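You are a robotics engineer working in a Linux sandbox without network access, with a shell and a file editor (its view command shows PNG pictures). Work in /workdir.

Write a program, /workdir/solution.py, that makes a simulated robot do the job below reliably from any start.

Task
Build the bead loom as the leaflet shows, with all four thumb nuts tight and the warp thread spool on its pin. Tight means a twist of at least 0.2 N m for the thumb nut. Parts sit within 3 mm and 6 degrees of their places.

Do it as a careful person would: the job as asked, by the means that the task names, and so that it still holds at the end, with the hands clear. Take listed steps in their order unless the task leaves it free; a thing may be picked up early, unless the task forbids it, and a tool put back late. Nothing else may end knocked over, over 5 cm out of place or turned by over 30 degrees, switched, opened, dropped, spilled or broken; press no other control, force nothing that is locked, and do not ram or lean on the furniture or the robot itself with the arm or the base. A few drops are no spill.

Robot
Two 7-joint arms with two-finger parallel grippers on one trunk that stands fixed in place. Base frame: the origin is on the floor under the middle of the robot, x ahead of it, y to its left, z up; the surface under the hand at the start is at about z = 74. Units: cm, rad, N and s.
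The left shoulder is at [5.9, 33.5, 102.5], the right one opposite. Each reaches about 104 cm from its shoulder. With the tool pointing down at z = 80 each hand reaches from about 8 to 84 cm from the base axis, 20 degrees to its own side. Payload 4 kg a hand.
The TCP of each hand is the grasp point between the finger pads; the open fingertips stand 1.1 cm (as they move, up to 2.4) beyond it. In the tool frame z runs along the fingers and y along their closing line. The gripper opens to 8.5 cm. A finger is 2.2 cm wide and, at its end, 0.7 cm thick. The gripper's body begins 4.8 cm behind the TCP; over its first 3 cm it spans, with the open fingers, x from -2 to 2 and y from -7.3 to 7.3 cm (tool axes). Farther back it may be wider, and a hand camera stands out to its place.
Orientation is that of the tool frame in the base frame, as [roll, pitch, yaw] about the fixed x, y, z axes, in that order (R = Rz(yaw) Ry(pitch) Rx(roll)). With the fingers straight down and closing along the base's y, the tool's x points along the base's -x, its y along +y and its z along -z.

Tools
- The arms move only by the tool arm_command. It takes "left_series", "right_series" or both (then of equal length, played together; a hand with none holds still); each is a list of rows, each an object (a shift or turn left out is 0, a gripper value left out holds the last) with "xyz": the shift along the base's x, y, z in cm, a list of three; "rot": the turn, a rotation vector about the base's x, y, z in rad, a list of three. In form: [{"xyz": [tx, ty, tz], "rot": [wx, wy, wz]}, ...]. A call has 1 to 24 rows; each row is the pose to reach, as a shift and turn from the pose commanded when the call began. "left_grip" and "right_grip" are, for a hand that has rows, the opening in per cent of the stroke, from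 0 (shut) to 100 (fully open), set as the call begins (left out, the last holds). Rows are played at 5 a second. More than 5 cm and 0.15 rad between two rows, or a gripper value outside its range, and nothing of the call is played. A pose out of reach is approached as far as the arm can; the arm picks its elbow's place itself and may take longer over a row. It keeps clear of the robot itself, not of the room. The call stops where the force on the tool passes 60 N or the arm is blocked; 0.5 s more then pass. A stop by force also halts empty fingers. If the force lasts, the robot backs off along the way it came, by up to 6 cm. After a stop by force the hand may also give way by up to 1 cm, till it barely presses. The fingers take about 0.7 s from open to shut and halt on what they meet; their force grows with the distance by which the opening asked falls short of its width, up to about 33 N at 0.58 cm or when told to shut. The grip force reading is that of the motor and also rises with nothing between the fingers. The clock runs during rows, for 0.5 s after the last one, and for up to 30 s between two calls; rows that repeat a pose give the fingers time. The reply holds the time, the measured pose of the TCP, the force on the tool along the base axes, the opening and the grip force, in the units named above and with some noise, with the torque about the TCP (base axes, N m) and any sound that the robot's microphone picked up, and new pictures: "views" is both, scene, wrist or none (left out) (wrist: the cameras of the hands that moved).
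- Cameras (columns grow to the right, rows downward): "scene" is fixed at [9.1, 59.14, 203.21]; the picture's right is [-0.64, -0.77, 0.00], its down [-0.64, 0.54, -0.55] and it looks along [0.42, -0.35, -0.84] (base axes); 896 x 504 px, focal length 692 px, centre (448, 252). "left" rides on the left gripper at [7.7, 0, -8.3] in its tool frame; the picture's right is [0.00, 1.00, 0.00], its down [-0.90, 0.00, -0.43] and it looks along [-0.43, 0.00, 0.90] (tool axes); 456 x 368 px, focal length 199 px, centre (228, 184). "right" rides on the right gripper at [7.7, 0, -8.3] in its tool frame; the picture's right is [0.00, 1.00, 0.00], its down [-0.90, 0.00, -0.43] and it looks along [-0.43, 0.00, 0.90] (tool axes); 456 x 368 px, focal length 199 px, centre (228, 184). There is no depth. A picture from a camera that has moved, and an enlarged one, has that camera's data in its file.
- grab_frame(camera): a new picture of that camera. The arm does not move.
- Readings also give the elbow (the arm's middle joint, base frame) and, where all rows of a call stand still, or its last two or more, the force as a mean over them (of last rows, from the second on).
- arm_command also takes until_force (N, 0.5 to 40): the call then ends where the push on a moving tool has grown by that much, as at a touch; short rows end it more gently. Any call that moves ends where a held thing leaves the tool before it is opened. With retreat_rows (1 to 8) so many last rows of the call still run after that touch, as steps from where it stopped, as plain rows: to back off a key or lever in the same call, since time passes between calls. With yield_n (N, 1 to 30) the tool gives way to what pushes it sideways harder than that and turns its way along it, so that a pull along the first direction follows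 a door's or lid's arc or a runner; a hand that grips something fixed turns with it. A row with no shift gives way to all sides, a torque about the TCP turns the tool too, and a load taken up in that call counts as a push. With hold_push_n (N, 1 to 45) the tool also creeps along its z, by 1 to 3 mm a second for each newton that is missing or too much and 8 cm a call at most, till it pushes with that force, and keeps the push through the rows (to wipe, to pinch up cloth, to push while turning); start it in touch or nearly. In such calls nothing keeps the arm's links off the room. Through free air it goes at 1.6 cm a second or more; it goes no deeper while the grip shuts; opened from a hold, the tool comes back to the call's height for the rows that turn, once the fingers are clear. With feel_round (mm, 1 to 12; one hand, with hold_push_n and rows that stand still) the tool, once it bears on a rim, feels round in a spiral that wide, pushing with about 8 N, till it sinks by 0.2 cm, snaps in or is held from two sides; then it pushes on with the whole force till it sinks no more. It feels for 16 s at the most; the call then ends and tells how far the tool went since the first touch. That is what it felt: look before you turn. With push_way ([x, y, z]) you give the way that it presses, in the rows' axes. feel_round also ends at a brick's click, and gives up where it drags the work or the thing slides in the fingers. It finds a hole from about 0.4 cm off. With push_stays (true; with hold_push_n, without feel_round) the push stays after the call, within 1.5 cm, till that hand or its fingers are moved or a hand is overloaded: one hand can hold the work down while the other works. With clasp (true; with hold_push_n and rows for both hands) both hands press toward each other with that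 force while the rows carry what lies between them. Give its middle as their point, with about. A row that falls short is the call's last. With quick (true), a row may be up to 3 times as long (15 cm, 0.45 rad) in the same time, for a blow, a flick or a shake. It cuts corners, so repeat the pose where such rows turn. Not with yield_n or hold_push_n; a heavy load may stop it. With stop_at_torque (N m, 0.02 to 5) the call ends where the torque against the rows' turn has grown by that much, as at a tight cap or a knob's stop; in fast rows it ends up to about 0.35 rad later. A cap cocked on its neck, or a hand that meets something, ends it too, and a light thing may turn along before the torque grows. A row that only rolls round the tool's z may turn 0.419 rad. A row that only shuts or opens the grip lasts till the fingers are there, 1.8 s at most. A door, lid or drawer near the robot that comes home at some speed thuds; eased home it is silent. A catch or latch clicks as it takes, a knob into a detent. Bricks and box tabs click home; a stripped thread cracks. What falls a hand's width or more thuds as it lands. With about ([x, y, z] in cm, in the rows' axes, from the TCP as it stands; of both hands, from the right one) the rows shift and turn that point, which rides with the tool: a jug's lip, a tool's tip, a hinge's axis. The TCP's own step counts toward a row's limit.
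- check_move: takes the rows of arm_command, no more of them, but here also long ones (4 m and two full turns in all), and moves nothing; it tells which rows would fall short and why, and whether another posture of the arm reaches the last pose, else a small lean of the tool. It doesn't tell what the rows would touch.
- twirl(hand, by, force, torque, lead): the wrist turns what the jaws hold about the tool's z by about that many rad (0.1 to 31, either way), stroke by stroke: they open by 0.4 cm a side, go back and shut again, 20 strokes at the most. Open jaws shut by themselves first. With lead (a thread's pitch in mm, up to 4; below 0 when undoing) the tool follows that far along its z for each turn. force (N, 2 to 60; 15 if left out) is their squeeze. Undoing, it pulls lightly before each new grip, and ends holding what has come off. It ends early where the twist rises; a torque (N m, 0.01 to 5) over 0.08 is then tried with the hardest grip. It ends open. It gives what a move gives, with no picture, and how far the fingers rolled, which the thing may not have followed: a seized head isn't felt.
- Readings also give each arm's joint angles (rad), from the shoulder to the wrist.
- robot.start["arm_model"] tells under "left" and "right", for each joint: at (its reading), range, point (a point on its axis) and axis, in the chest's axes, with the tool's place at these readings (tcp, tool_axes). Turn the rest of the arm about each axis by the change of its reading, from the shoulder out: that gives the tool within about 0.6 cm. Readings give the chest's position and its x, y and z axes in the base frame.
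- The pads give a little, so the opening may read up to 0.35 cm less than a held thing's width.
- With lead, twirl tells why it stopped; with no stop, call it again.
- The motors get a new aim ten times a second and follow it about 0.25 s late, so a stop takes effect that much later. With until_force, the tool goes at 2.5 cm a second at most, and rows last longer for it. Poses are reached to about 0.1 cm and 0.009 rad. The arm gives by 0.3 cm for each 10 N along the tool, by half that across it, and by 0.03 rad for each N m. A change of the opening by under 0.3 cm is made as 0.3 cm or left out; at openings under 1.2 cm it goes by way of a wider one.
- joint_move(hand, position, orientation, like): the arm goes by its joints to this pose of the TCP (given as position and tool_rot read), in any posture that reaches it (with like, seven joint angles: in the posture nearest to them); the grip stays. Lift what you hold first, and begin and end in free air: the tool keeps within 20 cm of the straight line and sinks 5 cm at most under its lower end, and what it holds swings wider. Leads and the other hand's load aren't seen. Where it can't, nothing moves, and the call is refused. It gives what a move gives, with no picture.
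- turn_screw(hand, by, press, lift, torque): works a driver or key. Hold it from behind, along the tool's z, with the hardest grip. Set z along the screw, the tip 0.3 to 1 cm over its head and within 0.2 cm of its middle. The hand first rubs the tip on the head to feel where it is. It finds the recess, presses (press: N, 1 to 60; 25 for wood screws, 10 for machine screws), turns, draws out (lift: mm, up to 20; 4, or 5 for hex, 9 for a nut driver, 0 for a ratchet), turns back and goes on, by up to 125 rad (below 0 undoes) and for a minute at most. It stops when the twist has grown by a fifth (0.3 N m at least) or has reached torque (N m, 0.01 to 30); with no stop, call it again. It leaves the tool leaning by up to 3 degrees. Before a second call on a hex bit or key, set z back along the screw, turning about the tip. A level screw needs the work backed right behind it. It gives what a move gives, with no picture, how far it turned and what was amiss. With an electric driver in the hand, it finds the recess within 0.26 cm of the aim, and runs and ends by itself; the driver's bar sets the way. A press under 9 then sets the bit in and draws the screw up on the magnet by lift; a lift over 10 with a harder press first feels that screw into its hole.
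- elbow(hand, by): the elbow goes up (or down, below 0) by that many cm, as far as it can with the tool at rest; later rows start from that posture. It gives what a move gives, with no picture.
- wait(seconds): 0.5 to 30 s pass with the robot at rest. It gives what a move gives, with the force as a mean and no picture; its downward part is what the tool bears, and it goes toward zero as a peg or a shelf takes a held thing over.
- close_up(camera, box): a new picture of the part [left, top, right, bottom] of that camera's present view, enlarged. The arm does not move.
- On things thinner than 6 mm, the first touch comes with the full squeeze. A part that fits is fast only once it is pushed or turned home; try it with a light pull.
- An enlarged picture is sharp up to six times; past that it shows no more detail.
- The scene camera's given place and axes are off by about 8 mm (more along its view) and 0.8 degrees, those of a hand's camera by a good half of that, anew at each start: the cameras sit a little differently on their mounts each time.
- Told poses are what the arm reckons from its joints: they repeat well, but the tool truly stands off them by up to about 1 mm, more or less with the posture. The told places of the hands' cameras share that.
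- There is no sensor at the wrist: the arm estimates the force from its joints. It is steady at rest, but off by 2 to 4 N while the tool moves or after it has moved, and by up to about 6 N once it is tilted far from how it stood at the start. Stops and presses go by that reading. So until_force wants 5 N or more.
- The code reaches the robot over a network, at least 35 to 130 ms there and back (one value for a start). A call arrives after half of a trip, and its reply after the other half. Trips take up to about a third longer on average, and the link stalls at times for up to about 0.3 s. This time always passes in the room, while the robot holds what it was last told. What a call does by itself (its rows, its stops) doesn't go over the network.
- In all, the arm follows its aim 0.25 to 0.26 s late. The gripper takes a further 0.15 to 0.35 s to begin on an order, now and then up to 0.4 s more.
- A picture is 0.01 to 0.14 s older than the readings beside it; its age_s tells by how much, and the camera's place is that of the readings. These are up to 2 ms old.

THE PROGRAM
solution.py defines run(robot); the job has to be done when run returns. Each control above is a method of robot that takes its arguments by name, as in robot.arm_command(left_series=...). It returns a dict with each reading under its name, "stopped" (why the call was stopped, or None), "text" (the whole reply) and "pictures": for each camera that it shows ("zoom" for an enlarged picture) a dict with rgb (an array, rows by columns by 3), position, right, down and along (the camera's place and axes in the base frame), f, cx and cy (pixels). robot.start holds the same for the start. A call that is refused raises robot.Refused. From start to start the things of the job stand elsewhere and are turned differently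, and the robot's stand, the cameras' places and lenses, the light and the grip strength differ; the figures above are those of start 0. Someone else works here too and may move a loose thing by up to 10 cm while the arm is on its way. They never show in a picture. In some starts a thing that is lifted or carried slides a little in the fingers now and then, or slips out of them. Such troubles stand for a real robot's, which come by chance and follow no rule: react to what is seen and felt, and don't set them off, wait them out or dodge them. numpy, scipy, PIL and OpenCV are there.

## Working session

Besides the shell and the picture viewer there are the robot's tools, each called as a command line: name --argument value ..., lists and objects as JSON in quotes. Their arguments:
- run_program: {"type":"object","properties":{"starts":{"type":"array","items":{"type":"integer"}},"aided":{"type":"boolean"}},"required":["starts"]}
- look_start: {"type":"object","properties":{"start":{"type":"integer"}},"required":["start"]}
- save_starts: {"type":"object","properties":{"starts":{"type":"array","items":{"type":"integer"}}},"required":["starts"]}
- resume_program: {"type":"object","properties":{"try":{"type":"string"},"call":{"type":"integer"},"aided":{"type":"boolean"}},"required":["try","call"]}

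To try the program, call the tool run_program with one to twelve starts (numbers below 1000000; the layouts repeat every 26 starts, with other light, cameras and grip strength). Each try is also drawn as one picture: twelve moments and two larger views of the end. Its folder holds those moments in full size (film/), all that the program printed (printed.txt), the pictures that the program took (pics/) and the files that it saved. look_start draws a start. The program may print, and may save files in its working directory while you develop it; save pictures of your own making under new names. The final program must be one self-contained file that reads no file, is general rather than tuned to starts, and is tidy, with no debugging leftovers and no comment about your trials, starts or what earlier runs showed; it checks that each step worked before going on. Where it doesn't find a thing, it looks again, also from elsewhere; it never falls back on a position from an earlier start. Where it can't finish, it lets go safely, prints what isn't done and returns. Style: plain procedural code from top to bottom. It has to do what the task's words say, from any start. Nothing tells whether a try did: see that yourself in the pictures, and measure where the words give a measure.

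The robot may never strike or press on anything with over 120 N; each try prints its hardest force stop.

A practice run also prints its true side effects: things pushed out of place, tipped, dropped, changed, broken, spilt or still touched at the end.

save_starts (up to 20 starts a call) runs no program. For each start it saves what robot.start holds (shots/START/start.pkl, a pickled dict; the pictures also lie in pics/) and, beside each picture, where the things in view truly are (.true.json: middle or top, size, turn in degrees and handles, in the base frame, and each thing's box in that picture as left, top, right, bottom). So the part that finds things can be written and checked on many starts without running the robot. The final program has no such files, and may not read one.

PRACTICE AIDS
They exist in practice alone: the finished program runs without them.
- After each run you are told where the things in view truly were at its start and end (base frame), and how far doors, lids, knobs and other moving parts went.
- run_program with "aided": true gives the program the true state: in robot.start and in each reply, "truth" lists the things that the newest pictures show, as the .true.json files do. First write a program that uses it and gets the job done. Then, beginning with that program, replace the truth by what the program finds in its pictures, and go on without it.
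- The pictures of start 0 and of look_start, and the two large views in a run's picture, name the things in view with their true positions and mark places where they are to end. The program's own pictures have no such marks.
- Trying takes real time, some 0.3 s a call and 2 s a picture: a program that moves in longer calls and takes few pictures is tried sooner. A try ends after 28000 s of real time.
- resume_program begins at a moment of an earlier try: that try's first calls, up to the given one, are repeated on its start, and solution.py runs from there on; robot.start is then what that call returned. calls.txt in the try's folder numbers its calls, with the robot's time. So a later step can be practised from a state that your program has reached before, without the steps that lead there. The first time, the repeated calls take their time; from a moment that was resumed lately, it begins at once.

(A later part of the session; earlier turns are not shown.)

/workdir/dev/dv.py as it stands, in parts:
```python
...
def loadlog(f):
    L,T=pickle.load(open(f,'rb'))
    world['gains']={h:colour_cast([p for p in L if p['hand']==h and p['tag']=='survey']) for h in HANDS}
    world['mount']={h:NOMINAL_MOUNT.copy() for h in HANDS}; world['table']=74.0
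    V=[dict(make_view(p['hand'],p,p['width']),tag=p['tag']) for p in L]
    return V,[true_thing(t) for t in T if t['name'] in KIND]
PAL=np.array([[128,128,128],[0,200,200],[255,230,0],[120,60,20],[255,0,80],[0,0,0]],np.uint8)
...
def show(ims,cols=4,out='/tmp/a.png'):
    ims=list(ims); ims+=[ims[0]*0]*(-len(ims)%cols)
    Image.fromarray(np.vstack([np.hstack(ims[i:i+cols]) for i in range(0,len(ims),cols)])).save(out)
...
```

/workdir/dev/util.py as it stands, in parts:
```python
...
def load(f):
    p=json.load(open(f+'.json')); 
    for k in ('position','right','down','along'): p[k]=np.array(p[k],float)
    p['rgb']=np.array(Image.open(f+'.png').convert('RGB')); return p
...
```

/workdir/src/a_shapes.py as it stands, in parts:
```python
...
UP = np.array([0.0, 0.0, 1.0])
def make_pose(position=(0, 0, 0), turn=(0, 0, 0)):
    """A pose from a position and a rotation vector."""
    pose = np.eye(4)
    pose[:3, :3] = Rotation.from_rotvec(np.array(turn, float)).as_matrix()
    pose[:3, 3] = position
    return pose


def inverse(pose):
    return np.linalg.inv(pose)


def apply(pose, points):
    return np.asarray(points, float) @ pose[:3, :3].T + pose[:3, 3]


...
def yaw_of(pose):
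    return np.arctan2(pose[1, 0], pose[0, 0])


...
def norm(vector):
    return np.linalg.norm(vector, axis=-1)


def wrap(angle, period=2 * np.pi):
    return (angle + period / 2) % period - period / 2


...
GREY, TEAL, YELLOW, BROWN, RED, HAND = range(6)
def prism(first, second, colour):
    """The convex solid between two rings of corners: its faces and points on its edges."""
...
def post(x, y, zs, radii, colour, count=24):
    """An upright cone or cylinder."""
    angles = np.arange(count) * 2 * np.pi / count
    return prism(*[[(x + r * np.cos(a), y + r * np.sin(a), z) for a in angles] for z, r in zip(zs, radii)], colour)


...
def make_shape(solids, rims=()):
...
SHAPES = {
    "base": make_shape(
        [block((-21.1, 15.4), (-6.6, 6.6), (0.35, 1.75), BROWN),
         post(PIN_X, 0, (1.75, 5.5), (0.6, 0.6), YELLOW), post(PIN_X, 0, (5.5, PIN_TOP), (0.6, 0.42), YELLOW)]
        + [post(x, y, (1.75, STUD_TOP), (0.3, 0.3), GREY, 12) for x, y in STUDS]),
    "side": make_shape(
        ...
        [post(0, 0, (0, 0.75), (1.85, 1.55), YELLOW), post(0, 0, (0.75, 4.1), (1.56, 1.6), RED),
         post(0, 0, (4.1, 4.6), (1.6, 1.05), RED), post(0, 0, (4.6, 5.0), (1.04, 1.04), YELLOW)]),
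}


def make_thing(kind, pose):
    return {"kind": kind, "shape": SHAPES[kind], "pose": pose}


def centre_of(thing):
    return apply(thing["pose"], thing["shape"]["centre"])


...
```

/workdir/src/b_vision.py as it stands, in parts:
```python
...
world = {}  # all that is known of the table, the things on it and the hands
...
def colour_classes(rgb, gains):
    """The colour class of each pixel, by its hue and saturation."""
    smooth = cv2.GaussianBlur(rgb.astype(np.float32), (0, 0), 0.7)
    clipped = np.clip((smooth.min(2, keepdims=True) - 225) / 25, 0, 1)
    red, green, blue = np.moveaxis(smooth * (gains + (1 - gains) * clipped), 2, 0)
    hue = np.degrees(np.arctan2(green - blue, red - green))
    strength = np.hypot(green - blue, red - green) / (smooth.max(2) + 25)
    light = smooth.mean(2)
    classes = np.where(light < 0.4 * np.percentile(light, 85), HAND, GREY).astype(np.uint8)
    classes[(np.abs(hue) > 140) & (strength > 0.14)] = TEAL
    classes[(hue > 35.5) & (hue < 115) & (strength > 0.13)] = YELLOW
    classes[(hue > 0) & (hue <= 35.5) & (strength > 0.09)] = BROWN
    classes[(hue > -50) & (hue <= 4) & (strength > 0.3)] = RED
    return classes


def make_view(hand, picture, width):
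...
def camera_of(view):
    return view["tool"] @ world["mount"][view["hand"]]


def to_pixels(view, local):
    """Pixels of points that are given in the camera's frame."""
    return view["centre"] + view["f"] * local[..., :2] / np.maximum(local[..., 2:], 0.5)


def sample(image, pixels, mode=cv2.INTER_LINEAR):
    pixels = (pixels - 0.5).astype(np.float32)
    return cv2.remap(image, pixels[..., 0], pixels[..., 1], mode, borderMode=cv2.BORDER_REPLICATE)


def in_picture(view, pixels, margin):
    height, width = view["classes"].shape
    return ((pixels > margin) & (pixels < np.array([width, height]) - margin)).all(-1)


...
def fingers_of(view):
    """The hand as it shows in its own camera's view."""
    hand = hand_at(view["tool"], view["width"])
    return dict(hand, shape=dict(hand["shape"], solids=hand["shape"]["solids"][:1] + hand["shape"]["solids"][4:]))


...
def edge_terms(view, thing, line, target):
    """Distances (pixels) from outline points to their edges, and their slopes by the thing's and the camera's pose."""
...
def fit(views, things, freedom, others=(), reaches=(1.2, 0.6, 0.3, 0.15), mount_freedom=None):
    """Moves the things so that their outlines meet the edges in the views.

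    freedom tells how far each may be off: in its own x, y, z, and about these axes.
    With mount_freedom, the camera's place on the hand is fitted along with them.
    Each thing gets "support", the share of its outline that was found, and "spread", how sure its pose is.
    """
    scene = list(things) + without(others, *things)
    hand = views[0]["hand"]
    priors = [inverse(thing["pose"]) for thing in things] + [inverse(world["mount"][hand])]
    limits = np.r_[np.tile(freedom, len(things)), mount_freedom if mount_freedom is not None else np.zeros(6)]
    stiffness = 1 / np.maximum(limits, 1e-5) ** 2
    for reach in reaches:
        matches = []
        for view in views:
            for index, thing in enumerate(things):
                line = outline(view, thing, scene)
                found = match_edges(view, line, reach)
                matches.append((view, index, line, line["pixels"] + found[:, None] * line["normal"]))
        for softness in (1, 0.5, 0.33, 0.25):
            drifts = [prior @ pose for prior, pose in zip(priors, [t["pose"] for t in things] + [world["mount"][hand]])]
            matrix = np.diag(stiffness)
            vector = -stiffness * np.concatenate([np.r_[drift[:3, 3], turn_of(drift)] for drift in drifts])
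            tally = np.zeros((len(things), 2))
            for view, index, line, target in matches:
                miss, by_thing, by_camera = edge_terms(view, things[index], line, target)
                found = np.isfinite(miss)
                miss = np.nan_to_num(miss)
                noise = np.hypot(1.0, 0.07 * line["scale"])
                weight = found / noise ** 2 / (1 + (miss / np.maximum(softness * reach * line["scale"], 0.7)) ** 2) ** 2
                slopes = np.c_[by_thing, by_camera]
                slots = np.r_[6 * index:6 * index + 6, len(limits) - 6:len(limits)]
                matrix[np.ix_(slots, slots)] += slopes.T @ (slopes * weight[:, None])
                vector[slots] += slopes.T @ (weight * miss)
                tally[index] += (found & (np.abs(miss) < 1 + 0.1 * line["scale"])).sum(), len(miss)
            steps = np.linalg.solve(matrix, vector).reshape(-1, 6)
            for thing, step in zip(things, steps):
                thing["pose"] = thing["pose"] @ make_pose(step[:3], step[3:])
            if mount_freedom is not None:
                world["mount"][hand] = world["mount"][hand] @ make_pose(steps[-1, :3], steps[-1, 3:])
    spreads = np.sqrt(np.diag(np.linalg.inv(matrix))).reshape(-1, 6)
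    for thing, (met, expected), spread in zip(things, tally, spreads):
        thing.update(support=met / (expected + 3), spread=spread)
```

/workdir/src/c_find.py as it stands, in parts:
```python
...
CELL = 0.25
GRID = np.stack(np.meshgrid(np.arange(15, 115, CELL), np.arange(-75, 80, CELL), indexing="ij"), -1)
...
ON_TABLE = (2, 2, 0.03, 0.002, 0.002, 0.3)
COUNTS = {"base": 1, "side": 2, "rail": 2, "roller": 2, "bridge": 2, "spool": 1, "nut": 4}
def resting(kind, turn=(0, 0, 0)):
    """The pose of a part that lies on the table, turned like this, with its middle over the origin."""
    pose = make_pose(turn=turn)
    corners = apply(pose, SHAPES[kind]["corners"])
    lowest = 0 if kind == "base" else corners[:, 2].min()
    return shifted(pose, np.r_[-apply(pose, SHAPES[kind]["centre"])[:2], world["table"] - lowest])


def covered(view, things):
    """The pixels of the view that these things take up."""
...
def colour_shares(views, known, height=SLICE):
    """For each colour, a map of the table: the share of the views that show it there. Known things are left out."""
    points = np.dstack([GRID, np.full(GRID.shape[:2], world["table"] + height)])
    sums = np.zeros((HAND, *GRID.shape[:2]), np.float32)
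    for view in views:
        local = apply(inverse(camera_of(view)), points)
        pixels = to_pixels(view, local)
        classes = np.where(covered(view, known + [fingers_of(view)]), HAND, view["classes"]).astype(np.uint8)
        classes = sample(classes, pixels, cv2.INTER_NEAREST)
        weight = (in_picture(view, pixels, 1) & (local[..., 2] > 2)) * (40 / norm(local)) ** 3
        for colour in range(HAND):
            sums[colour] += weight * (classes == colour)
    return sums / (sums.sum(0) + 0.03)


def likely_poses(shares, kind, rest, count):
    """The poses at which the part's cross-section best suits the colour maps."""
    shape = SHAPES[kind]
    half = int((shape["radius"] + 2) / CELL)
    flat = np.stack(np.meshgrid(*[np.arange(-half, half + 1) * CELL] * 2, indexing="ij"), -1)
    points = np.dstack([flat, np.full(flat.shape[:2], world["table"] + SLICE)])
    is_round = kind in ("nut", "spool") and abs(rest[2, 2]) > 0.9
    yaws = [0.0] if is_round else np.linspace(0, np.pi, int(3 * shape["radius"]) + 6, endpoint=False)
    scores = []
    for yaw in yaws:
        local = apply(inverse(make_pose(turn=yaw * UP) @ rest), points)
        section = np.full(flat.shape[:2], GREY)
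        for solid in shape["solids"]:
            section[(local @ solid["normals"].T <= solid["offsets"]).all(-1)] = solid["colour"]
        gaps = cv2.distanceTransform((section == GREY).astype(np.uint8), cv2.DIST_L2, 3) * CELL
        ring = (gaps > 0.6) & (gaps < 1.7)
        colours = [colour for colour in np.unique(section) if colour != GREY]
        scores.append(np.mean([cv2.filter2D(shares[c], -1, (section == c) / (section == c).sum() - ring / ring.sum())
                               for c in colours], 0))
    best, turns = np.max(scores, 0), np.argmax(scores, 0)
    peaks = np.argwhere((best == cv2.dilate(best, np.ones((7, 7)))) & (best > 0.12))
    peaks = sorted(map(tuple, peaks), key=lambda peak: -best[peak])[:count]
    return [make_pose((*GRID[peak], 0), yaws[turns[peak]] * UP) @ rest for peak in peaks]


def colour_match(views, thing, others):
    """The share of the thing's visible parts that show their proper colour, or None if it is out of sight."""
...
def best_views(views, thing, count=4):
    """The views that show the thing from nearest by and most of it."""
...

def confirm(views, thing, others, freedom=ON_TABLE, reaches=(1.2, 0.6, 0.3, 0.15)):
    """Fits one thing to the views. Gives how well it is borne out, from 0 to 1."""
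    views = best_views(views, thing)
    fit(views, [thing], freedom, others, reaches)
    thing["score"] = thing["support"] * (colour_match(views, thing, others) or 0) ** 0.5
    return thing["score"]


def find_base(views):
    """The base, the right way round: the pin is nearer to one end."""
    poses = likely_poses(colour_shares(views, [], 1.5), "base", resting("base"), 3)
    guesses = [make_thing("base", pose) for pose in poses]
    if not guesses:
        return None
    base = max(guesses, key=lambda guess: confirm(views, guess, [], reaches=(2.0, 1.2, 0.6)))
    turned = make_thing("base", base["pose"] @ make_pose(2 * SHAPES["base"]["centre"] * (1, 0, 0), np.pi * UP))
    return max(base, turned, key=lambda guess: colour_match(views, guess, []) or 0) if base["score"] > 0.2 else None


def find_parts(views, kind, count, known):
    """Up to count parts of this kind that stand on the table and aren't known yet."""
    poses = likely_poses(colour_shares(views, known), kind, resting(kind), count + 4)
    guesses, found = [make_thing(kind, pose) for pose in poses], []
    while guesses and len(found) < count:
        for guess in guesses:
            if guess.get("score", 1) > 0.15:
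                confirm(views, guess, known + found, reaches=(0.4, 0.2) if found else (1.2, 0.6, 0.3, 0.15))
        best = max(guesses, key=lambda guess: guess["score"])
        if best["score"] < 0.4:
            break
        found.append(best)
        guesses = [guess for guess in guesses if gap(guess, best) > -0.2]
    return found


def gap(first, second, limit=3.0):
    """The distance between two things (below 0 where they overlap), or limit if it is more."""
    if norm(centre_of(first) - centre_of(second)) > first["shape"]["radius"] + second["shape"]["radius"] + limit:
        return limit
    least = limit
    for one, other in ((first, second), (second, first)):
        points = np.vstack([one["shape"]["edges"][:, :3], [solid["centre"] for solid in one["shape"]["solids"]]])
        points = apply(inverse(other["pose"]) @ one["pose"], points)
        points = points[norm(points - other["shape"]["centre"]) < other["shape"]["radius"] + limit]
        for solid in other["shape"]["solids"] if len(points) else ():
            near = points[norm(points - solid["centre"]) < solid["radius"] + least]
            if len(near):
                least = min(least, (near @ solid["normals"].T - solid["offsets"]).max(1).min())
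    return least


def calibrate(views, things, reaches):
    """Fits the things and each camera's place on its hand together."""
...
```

View /tmp/a.png

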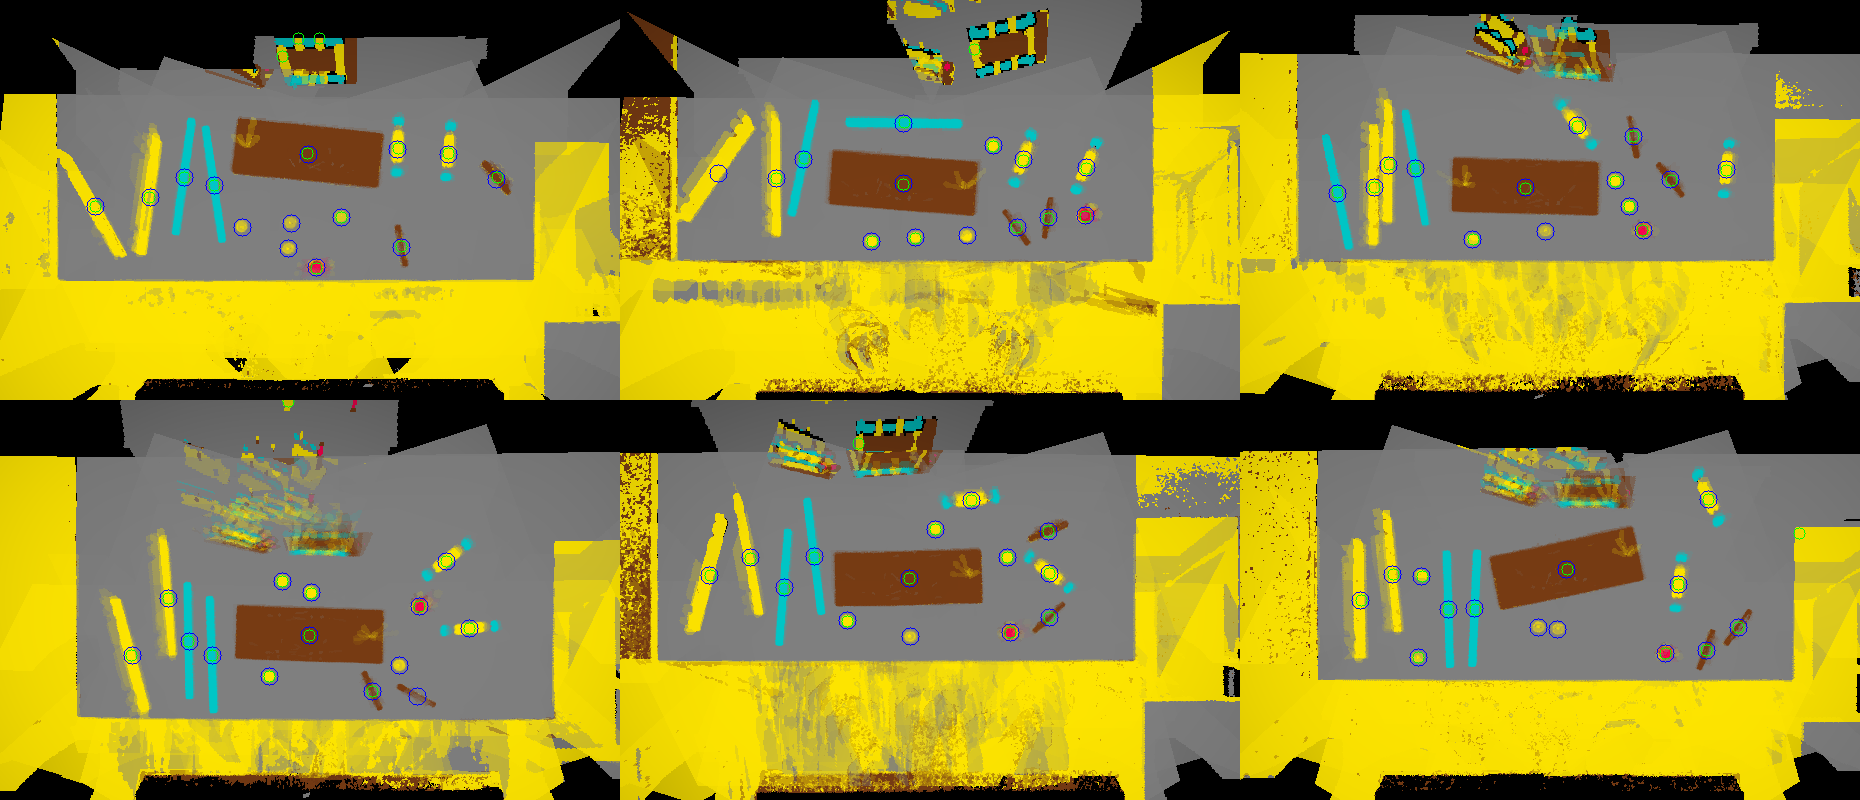

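```bash
cd /workdir && cat > dev/t10.py <<'E'
exec(open('/workdir/dev/dv.py').read())
ims=[]
for f,kind,xy in [('007_start22','nut',(62,8)),('009_start13','nut',(57,3)),('009_start8','nut',(58,0)),('009_start3','bridge',(41,-25)),('007_start4','side',(72,55))]:
    V,T=loadlog(f'runs/{f}/log.pkl'); t0=time.time()
    vs=[v for v in V if v['tag']=='survey']
    calibrate(vs,T,(1.2,.6,.3))
    t=min([t for t in T if t['kind']==kind],key=lambda t:norm(centre_of(t)[:2]-xy))
    print(f,confirm(vs,t,T),t['support'],[round(float(norm(centre_of(make_thing(kind,p))-centre_of(t))),1) for p in likely_poses(colour_shares(vs,[u for u in T if u['kind']!=kind]),kind,resting(kind),8)])
    for v in best_views(vs,t)[:4]:
        c=to_pixels(v,apply(inverse(camera_of(v)),centre_of(t))); r=25 if kind=='nut' else 50 if kind=='bridge' else 100
        for im in (v['rgb'],PAL[v['classes']].astype(np.float32)):
            ims.append(cv2.resize(cv2.getRectSubPix(im.astype(np.uint8),(2*r,2*r),tuple(map(float,c))),(200,200)))
show(ims,8)
E
python3 dev/t10.py
```

```text
007_start22 0.311569499473249 0.43389830508474575 [12.8, 12.3, 41.4, 40.1, 41.9, 6.5, 42.7, 47.2]
009_start13 0.15046539827222577 0.2773722627737226 [21.8, 21.8, 18.2, 47.7, 68.5, 64.6, 47.4, 0.3]
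009_start8 0.30722570492932755 0.43448275862068964 [36.7, 35.8, 45.9, 4.9, 0.2, 65.1, 70.6, 69.7]
009_start3 0.40492980417322105 0.5784543325526932 [48.4, 11.1, 46.8, 44.2, 0.1, 61.5, 21.1, 59.9]
007_start4 0.8773222900481308 0.877906976744186 [14.3, 12.0, 11.4, 11.2, 0.3, 12.6, 120.4, 109.9]
```

View /tmp/a.png

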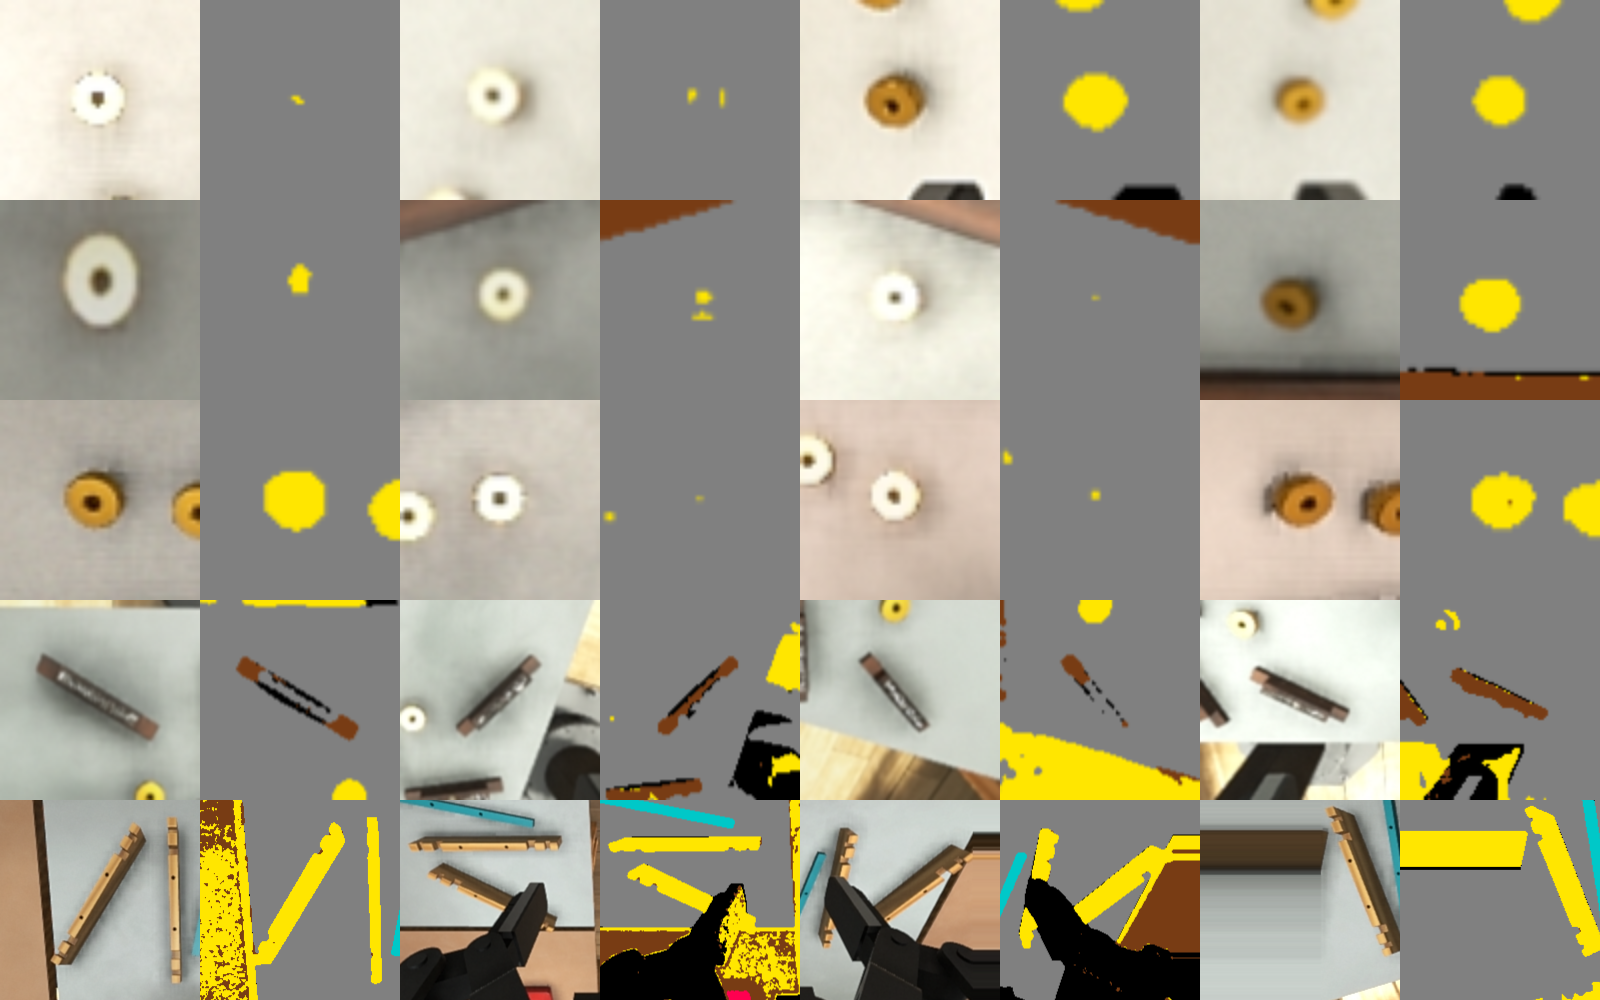

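```bash
cd /workdir && cat > dev/t11.py <<'E'
exec(open('/workdir/dev/dv.py').read())
out,S=pickle.load(open('dev/fits.pkl','rb'))
ims=[]
for f in ['009_start3','009_start25']:
    V,T=loadlog(f'runs/{f}/log.pkl'); world['mount']=out[f'runs/{f}/log.pkl'][0]
    L=[t for t in pickle.load(open(f'runs/{f}/log.pkl','rb'))[1] if 'leaflet' in t['name']][0]; print(L)
    P=make_pose((*L['centre'][:2],74),(0,0,np.radians(L['yaw']+90)))
    vs=[v for v in V if v['tag']=='survey']
    U,W=np.meshgrid(np.arange(24,-24,-.15),np.arange(31,-2,-.15))
    def rect(v,x0,t):
        pts=apply(P,np.dstack([x0+W*np.sin(t),U,W*np.cos(t)])); loc=apply(inverse(camera_of(v)),pts); px=to_pixels(v,loc)
        return sample(v['rgb'],px),in_picture(v,px,2)&(loc[...,2]>2)
    best=[]
    for x0 in np.arange(-11,-7,.25):
        for t in np.arange(.2,.6,.02):
            R=[]
            for v in vs:
                g,m=rect(v,x0,t); g=np.log(g.mean(2)+20); g=cv2.GaussianBlur(g,(0,0),1.5)-cv2.GaussianBlur(g,(0,0),8); R.append(g*m*(np.abs(U)<20))
            R=np.array(R); best.append((((R.sum(0)**2).sum()-(R**2).sum())/(R**2).sum(),x0,t))
    print(sorted(best)[-3:]); _,x0,t=max(best)
    for v in sorted(vs,key=lambda v:-rect(v,x0,t)[1].sum())[:4]:
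        g,m=rect(v,x0,t); ims.append((g*m[...,None]).astype(np.uint8))
show(ims,4)
E
time python3 dev/t11.py
```

```text
{'name': 'loom leaflet', 'centre': [84.8, 8.5, 87.3], 'size': [42.0, 19.3, 26.5], 'yaw': -91.0, 'tilt': 0, 'foot_top_z': [74.0, 100.5]}
[(np.float32(3.0399032), np.float64(-10.0), np.float64(0.5399999999999998)), (np.float32(3.0437202), np.float64(-9.75), np.float64(0.49999999999999983)), (np.float32(3.0466182), np.float64(-10.0), np.float64(0.5199999999999998))]
{'name': 'loom leaflet', 'centre': [80.1, -0.4, 87.3], 'size': [42.0, 19.3, 26.5], 'yaw': -87.0, 'tilt': 0, 'foot_top_z': [74.0, 100.5]}
[(np.float32(3.0170434), np.float64(-10.0), np.float64(0.5399999999999998)), (np.float32(3.025619), np.float64(-9.75), np.float64(0.49999999999999983)), (np.float32(3.049795), np.float64(-10.0), np.float64(0.5199999999999998))]
real	1m18.613s
user	1m17.962s
sys	0m0.732s
```

View /tmp/a.png

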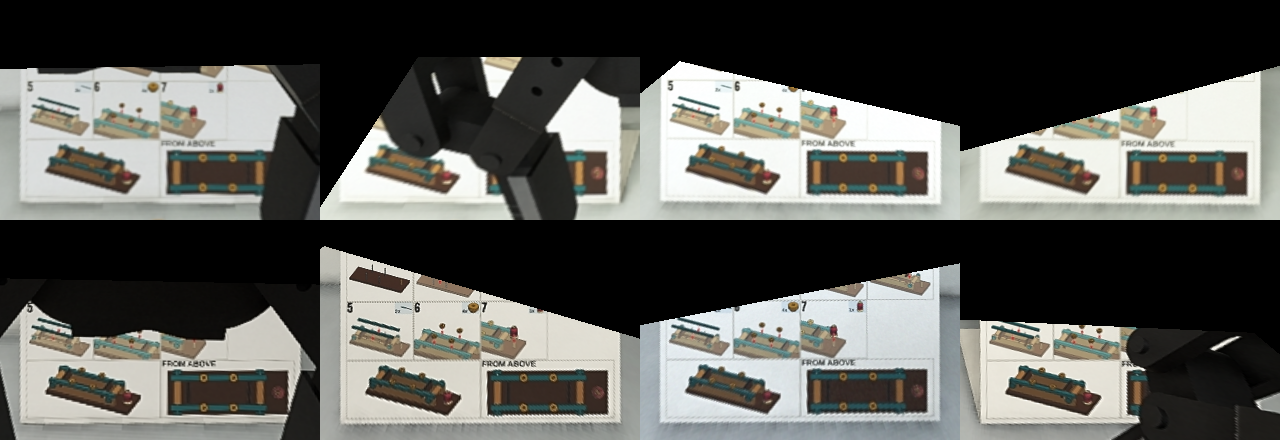

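```bash
cd /workdir && python3 - <<'E'
s=open('src/a_shapes.py').read()
s=s.replace('''post(0, 0, (4.6, 5.0), (1.04, 1.04), YELLOW)]),
''','''post(0, 0, (4.6, 5.0), (1.04, 1.04), YELLOW)]),
    # Its origin is amid the lower edge of the sheet, and x points to its back.
    "leaflet": make_shape([prism(*[[(0, y, 0), (15.3, y, 26.6), (19.7, y, 0)] for y in (-21, 21)], GREY)]),
''')
open('src/a_shapes.py','w').write(s)
s=open('src/b_vision.py').read()
a=s.index("    light = smooth.mean(2)"); b=s.index("    return classes")
s=s[:a]+'''    light = smooth.mean(2)
    dark = light / np.percentile(light, 85)
    glint = (dark > 1.04) & (light > 1.12 * cv2.medianBlur(light.astype(np.uint8), 81))  # brass under a lamp
    classes = np.where(glint, YELLOW, np.where(dark < 0.4, HAND, GREY)).astype(np.uint8)
    classes[(np.abs(hue) > 140) & (strength > 0.14)] = TEAL
    classes[(hue > 35.5) & (hue < 115) & (strength > 0.13)] = YELLOW
    classes[(hue > 0) & (hue <= 35.5) & (strength > np.where(dark < 0.55, 0.06, 0.09))] = BROWN
    classes[(hue > -50) & (hue <= 4) & (strength > 0.3)] = RED
'''+s[b:]
open('src/b_vision.py','w').write(s)

s=open('src/c_find.py').read()
s=s.replace("(best > 0.12))","(best > 0.12) & world[\"top\"])")
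a=s.index("def confirm"); b=s.index("def gap(")
s=s[:a]+'''def confirm(views, thing, others, freedom=ON_TABLE, reaches=(1.2, 0.6, 0.3, 0.15)):
    """Fits one thing to the views. Gives how well the better half of them bears it out, from 0 to 1."""
    views = best_views(views, thing)
    fit(views, [thing], freedom, others, reaches)
    scores = [support * (colour_match([view], thing, others) or 0) ** 0.5 for view, support in zip(views, thing["support"])]
    thing["score"] = np.mean(sorted(scores)[len(scores) // 2:])
    return thing["score"]


def find_base(views, known):
    """The base, the right way round: the pin is nearer to one end."""
    poses = likely_poses(colour_shares(views, known, 1.5), "base", resting("base"), 2)
    guesses = [make_thing("base", pose) for pose in poses]
    guesses += [make_thing("base", pose @ make_pose(SHAPES["base"]["centre"] * (2, 0, 0), np.pi * UP)) for pose in poses]
    guesses = [guess for guess in guesses if confirm(views, guess, known, reaches=(2.0, 1.2, 0.6, 0.3)) > 0.25]
    return max(guesses, key=lambda guess: guess["score"] * colour_match(views, guess, known), default=None)


def find_part(views, kind, known):
    """A part of this kind that stands on the table and isn't known yet, or None."""
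    guesses = [make_thing(kind, pose) for pose in likely_poses(colour_shares(views, known), kind, resting(kind), 4)]
    guesses = [guess for guess in guesses
               if confirm(views, guess, known) > 0.45 and all(gap(guess, thing) > -0.3 for thing in known)]
    return max(guesses, key=lambda guess: guess["score"], default=None)


def find_leaflet(views, known):
    """The leaflet, by the two dark pictures at the foot of its white sheet, or None."""
    def patch(across, up):
        return np.array([(0.5 * h, w, 0.866 * h) for w in across for h in up])

    ink = np.vstack([patch(np.linspace(-18.6, -1.5, 10), (2.2, 5, 7.9)), patch((8, 10, 12, 14), (4.5, 6.5))])
    paper = np.vstack([patch(np.linspace(-19, 19, 14), [0.9]), patch(np.linspace(-19, -11, 4), [9.3]),
                       patch((-20, 0, 1.5, 19), (3, 5, 7))])
    best, score = np.array([85.0, 5.0, 0.0]), 0
    for spans, counts in (((30, 35, 0.45), (61, 71, 9)), ((1.5, 1.5, 0.1), (11, 11, 11))):
        tries = best + np.stack(np.meshgrid(*[np.linspace(-s, s, n) for s, n in zip(spans, counts)]), -1).reshape(-1, 3)
        marks = np.vstack([ink, paper])
        flat = (tries[:, 0] + 1j * tries[:, 1])[:, None] + np.exp(1j * tries[:, 2:]) * (marks[:, 0] + 1j * marks[:, 1])
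        points = np.dstack([flat.real, flat.imag, np.broadcast_to(world["table"] + marks[:, 2], flat.shape)])
        inked, seen = np.zeros((2, *flat.shape), np.float32)
        for view in views:
            local = apply(inverse(camera_of(view)), points)
            pixels = to_pixels(view, local)
            shade = view["rgb"].mean(2) < 0.6 * np.percentile(view["rgb"].mean(2), 85)
            shade = np.where(covered(view, known + [fingers_of(view)]), -1, shade)
            shade = shade[pixels[..., 1].astype(int).clip(0, len(shade) - 1),
                          pixels[..., 0].astype(int).clip(0, shade.shape[1] - 1)]
            shows = in_picture(view, pixels, 1) & (local[..., 2] > 2) & (shade >= 0)
            inked += shows * shade
            seen += shows
        scores = (inked / (seen + 0.5))[:, :len(ink)].mean(1) - ((inked + 0.5) / (seen + 0.5))[:, len(ink):].mean(1)
        best, score = tries[scores.argmax()], scores.max()
    print('leaflet',score)
    return make_thing("leaflet", make_pose((*best[:2], world["table"]), best[2] * UP)) if score > 0.2 else None


def table_top(views, base):
    """The cells of the map that belong to the table: the grey ground round the base."""
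    def square(size):
        return np.ones((int(size / CELL),) * 2, np.uint8)

    grey = cv2.morphologyEx((colour_shares(views, [], 0)[GREY] > 0.7).astype(np.uint8), cv2.MORPH_OPEN, square(3))
    labels = cv2.connectedComponents(cv2.morphologyEx(grey, cv2.MORPH_CLOSE, square(25)))[1]
    return labels == labels[cell_of(centre_of(base))]


def cell_of(points):
    cells = np.round((np.asarray(points)[..., :2] - GRID[0, 0]) / CELL).astype(int).clip(0, np.array(GRID.shape[:2]) - 1)
    return cells[..., 0], cells[..., 1]


'''+s[b:]
open('src/c_find.py','w').write(s)
s=open('src/b_vision.py').read()
s=s.replace("""        for view in views:
            for index, thing in enumerate(things):""","""        for number, view in enumerate(views):
            for index, thing in enumerate(things):""")
s=s.replace("matches.append((view, index,","matches.append((number, index,")
s=s.replace("tally = np.zeros((len(things), 2))","tally = np.zeros((len(things), 2, len(views)))")
s=s.replace("for view, index, line, target in matches:","for number, index, line, target in matches:")
s=s.replace("edge_terms(view, things[index], line, target)","edge_terms(views[number], things[index], line, target)")
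s=s.replace("tally[index] += (found","tally[index, :, number] = (found")
s=s.replace('the share of its outline that was found,','the share of its outline that each view shows,')
open('src/b_vision.py','w').write(s)
s=open('dev/dv.py').read()
s=s.replace("world['table']=74.0","world['table']=74.0; world['top']=np.ones(GRID.shape[:2],bool)")
open('dev/dv.py','w').write(s)
E
cat > dev/t8.py <<'E'
exec(open('/workdir/dev/dv.py').read())
def cmp(t,T):
    b=min([u for u in T if u['kind']==t['kind']],key=lambda u:norm(centre_of(u)-centre_of(t)))
    return '%s %.2f(%.1f%s)'%(t['kind'][:3],t.get('score',0),norm(centre_of(b)-centre_of(t)),'' if t['kind'] in('nut','spool') else ',%.0f'%np.degrees(wrap(yaw_of(t['pose'])-yaw_of(b['pose']),2*np.pi if t['kind']=='base' else np.pi)))
ims=[]
for f in sorted(glob.glob('runs/00[79]_start*/log.pkl')):
    V,T=loadlog(f); t0=time.time()
    vs=[v for v in V if v['tag']=='survey']
    base=find_base(vs,[])
    calibrate(vs,[base],(2,1.2,.6,.3)); known=[base]; world['top']=table_top(vs,base); ims.append(world['top'][::-2,::-2].astype(np.uint8)*200)
    lf=find_leaflet(vs,known); L=[t for t in pickle.load(open(f,'rb'))[1] if 'leaflet' in t['name']]
    if lf: print(f,apply(lf['pose'],(10,0,0))[:2],np.degrees(yaw_of(lf['pose']))-90,[(t['centre'],t['yaw']) for t in L[:1]],'%.1f'%(time.time()-t0)); known.append(lf)
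    for k,n in list(COUNTS.items())[1:]:
        for _ in range(n):
            p=find_part(vs,k,known)
            if p: known.append(p)
    print('  ',len(known),' '.join(cmp(t,T) for t in known if t is not lf),'%.1f'%(time.time()-t0),flush=True)
show(ims,5)
E
python3 dev/t8.py
```

```text
leaflet 0.12493962
   14 bas 0.94(0.4,-0) sid 0.95(0.1,0) sid 0.88(0.2,-0) rai 0.99(0.1,-0) rai 0.99(0.0,-1) rol 0.95(0.3,-0) rol 0.94(0.3,-0) bri 0.87(0.4,0) bri 0.76(0.2,0) spo 0.59(0.1) nut 0.85(0.1) nut 0.84(0.0) nut 0.83(0.1) nut 0.75(0.1) 28.7
leaflet 0.35615703
runs/007_start4/log.pkl [102.27   -6.453] -75.24633677538131 [] 5.5
   15 bas 0.75(0.2,-0) sid 0.92(0.1,-1) sid 0.81(0.3,-1) rai 0.99(0.2,-1) rai 0.99(0.2,-0) rol 0.97(0.2,0) rol 0.97(0.2,0) bri 0.91(0.2,0) bri 0.87(0.2,0) spo 0.78(0.2) nut 0.87(0.2) nut 0.87(0.1) nut 0.81(0.2) nut 0.78(0.2) 18.4
leaflet 0.7903188
runs/007_start9/log.pkl [83.286 13.525] -86.99197157556318 [([83.0, 13.6, 87.3], -86.0)] 5.7
   14 bas 0.68(0.1,-0) sid 0.87(0.1,0) rai 0.99(0.2,-0) rai 0.98(0.1,0) rol 0.97(0.1,0) rol 0.96(0.1,-0) bri 0.95(0.2,1) bri 0.86(0.1,0) spo 0.66(0.1) nut 0.88(0.1) nut 0.87(0.1) nut 0.87(0.1) nut 0.86(0.1) 19.1
leaflet 0.7168869
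runs/009_start12/log.pkl [97.791 12.036] -78.25436519981812 [([97.6, 12.0, 87.3], -78.0)] 6.6
   15 bas 0.65(0.1,0) sid 0.97(0.1,-0) sid 0.86(0.2,-0) rai 0.99(0.1,-0) rai 0.98(0.2,-0) rol 0.97(0.1,0) rol 0.96(0.1,0) bri 0.84(0.1,0) bri 0.81(0.2,-0) spo 0.67(0.1) nut 0.87(0.1) nut 0.86(0.1) nut 0.84(0.1) nut 0.81(0.2) 20.8
leaflet 0.47947583
runs/009_start13/log.pkl [104.357   4.476] -95.29985960496012 [([104.2, 4.9, 87.3], -94.0)] 7.1
   15 bas 0.89(0.2,-0) sid 0.93(0.2,-0) sid 0.92(0.2,-0) rai 0.98(0.2,-0) rai 0.98(0.3,0) rol 0.98(0.1,0) rol 0.94(0.2,0) bri 0.86(0.1,-0) bri 0.81(0.1,0) spo 0.58(0.1) nut 0.88(0.1) nut 0.84(0.2) nut 0.83(0.1) nut 0.80(0.1) 23.6
leaflet 0.81361306
runs/009_start25/log.pkl [80.382 -0.4  ] -86.56225322921506 [([80.1, -0.4, 87.3], -87.0)] 8.3
   15 bas 0.73(0.1,0) sid 0.97(0.1,-0) sid 0.92(0.0,0) rai 0.99(0.0,0) rai 0.98(0.0,0) rol 0.97(0.2,0) rol 0.97(0.1,-0) bri 0.92(0.1,0) bri 0.87(0.1,1) spo 0.70(0.1) nut 0.88(0.0) nut 0.87(0.0) nut 0.86(0.1) nut 0.86(0.1) 23.8
leaflet 0.80275303
runs/009_start3/log.pkl [84.998  8.5  ] -91.14591559026165 [([84.8, 8.5, 87.3], -91.0)] 6.5
   15 bas 0.78(0.1,0) sid 0.97(0.1,-1) sid 0.90(0.2,0) rai 0.99(0.1,-0) rai 0.99(0.2,-0) rol 0.97(0.1,0) rol 0.97(0.1,0) bri 0.92(0.1,0) bri 0.81(0.0,0) spo 0.58(0.0) nut 0.88(0.0) nut 0.86(0.0) nut 0.84(0.0) nut 0.84(0.1) 26.1
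leaflet 0.6266161
runs/009_start6/log.pkl [103.674  22.724] -85.84605598530153 [([104.0, 23.0, 87.3], -86.0)] 9.9
   15 bas 0.66(0.1,0) sid 0.87(0.1,0) sid 0.85(0.1,-0) rai 0.99(0.2,0) rai 0.99(0.2,-0) rol 0.96(0.1,0) rol 0.94(0.1,1) bri 0.88(0.2,-0) bri 0.87(0.3,0) spo 0.75(0.1) nut 0.87(0.2) nut 0.82(0.1) nut 0.82(0.2) nut 0.80(0.1) 31.6
leaflet 0.750049
runs/009_start8/log.pkl [96.698  1.2  ] -91.14591559026165 [([96.5, 1.6, 87.3], -91.0)] 9.4
   15 bas 0.81(0.2,-0) sid 0.93(0.1,-1) sid 0.78(0.1,0) rai 0.99(0.1,-1) rai 0.99(0.1,-0) rol 0.97(0.1,0) rol 0.89(0.1,0) bri 0.96(0.1,-0) bri 0.94(0.1,-0) spo 0.65(0.0) nut 0.85(0.1) nut 0.83(0.1) nut 0.81(0.1) nut 0.80(0.1) 39.7
```

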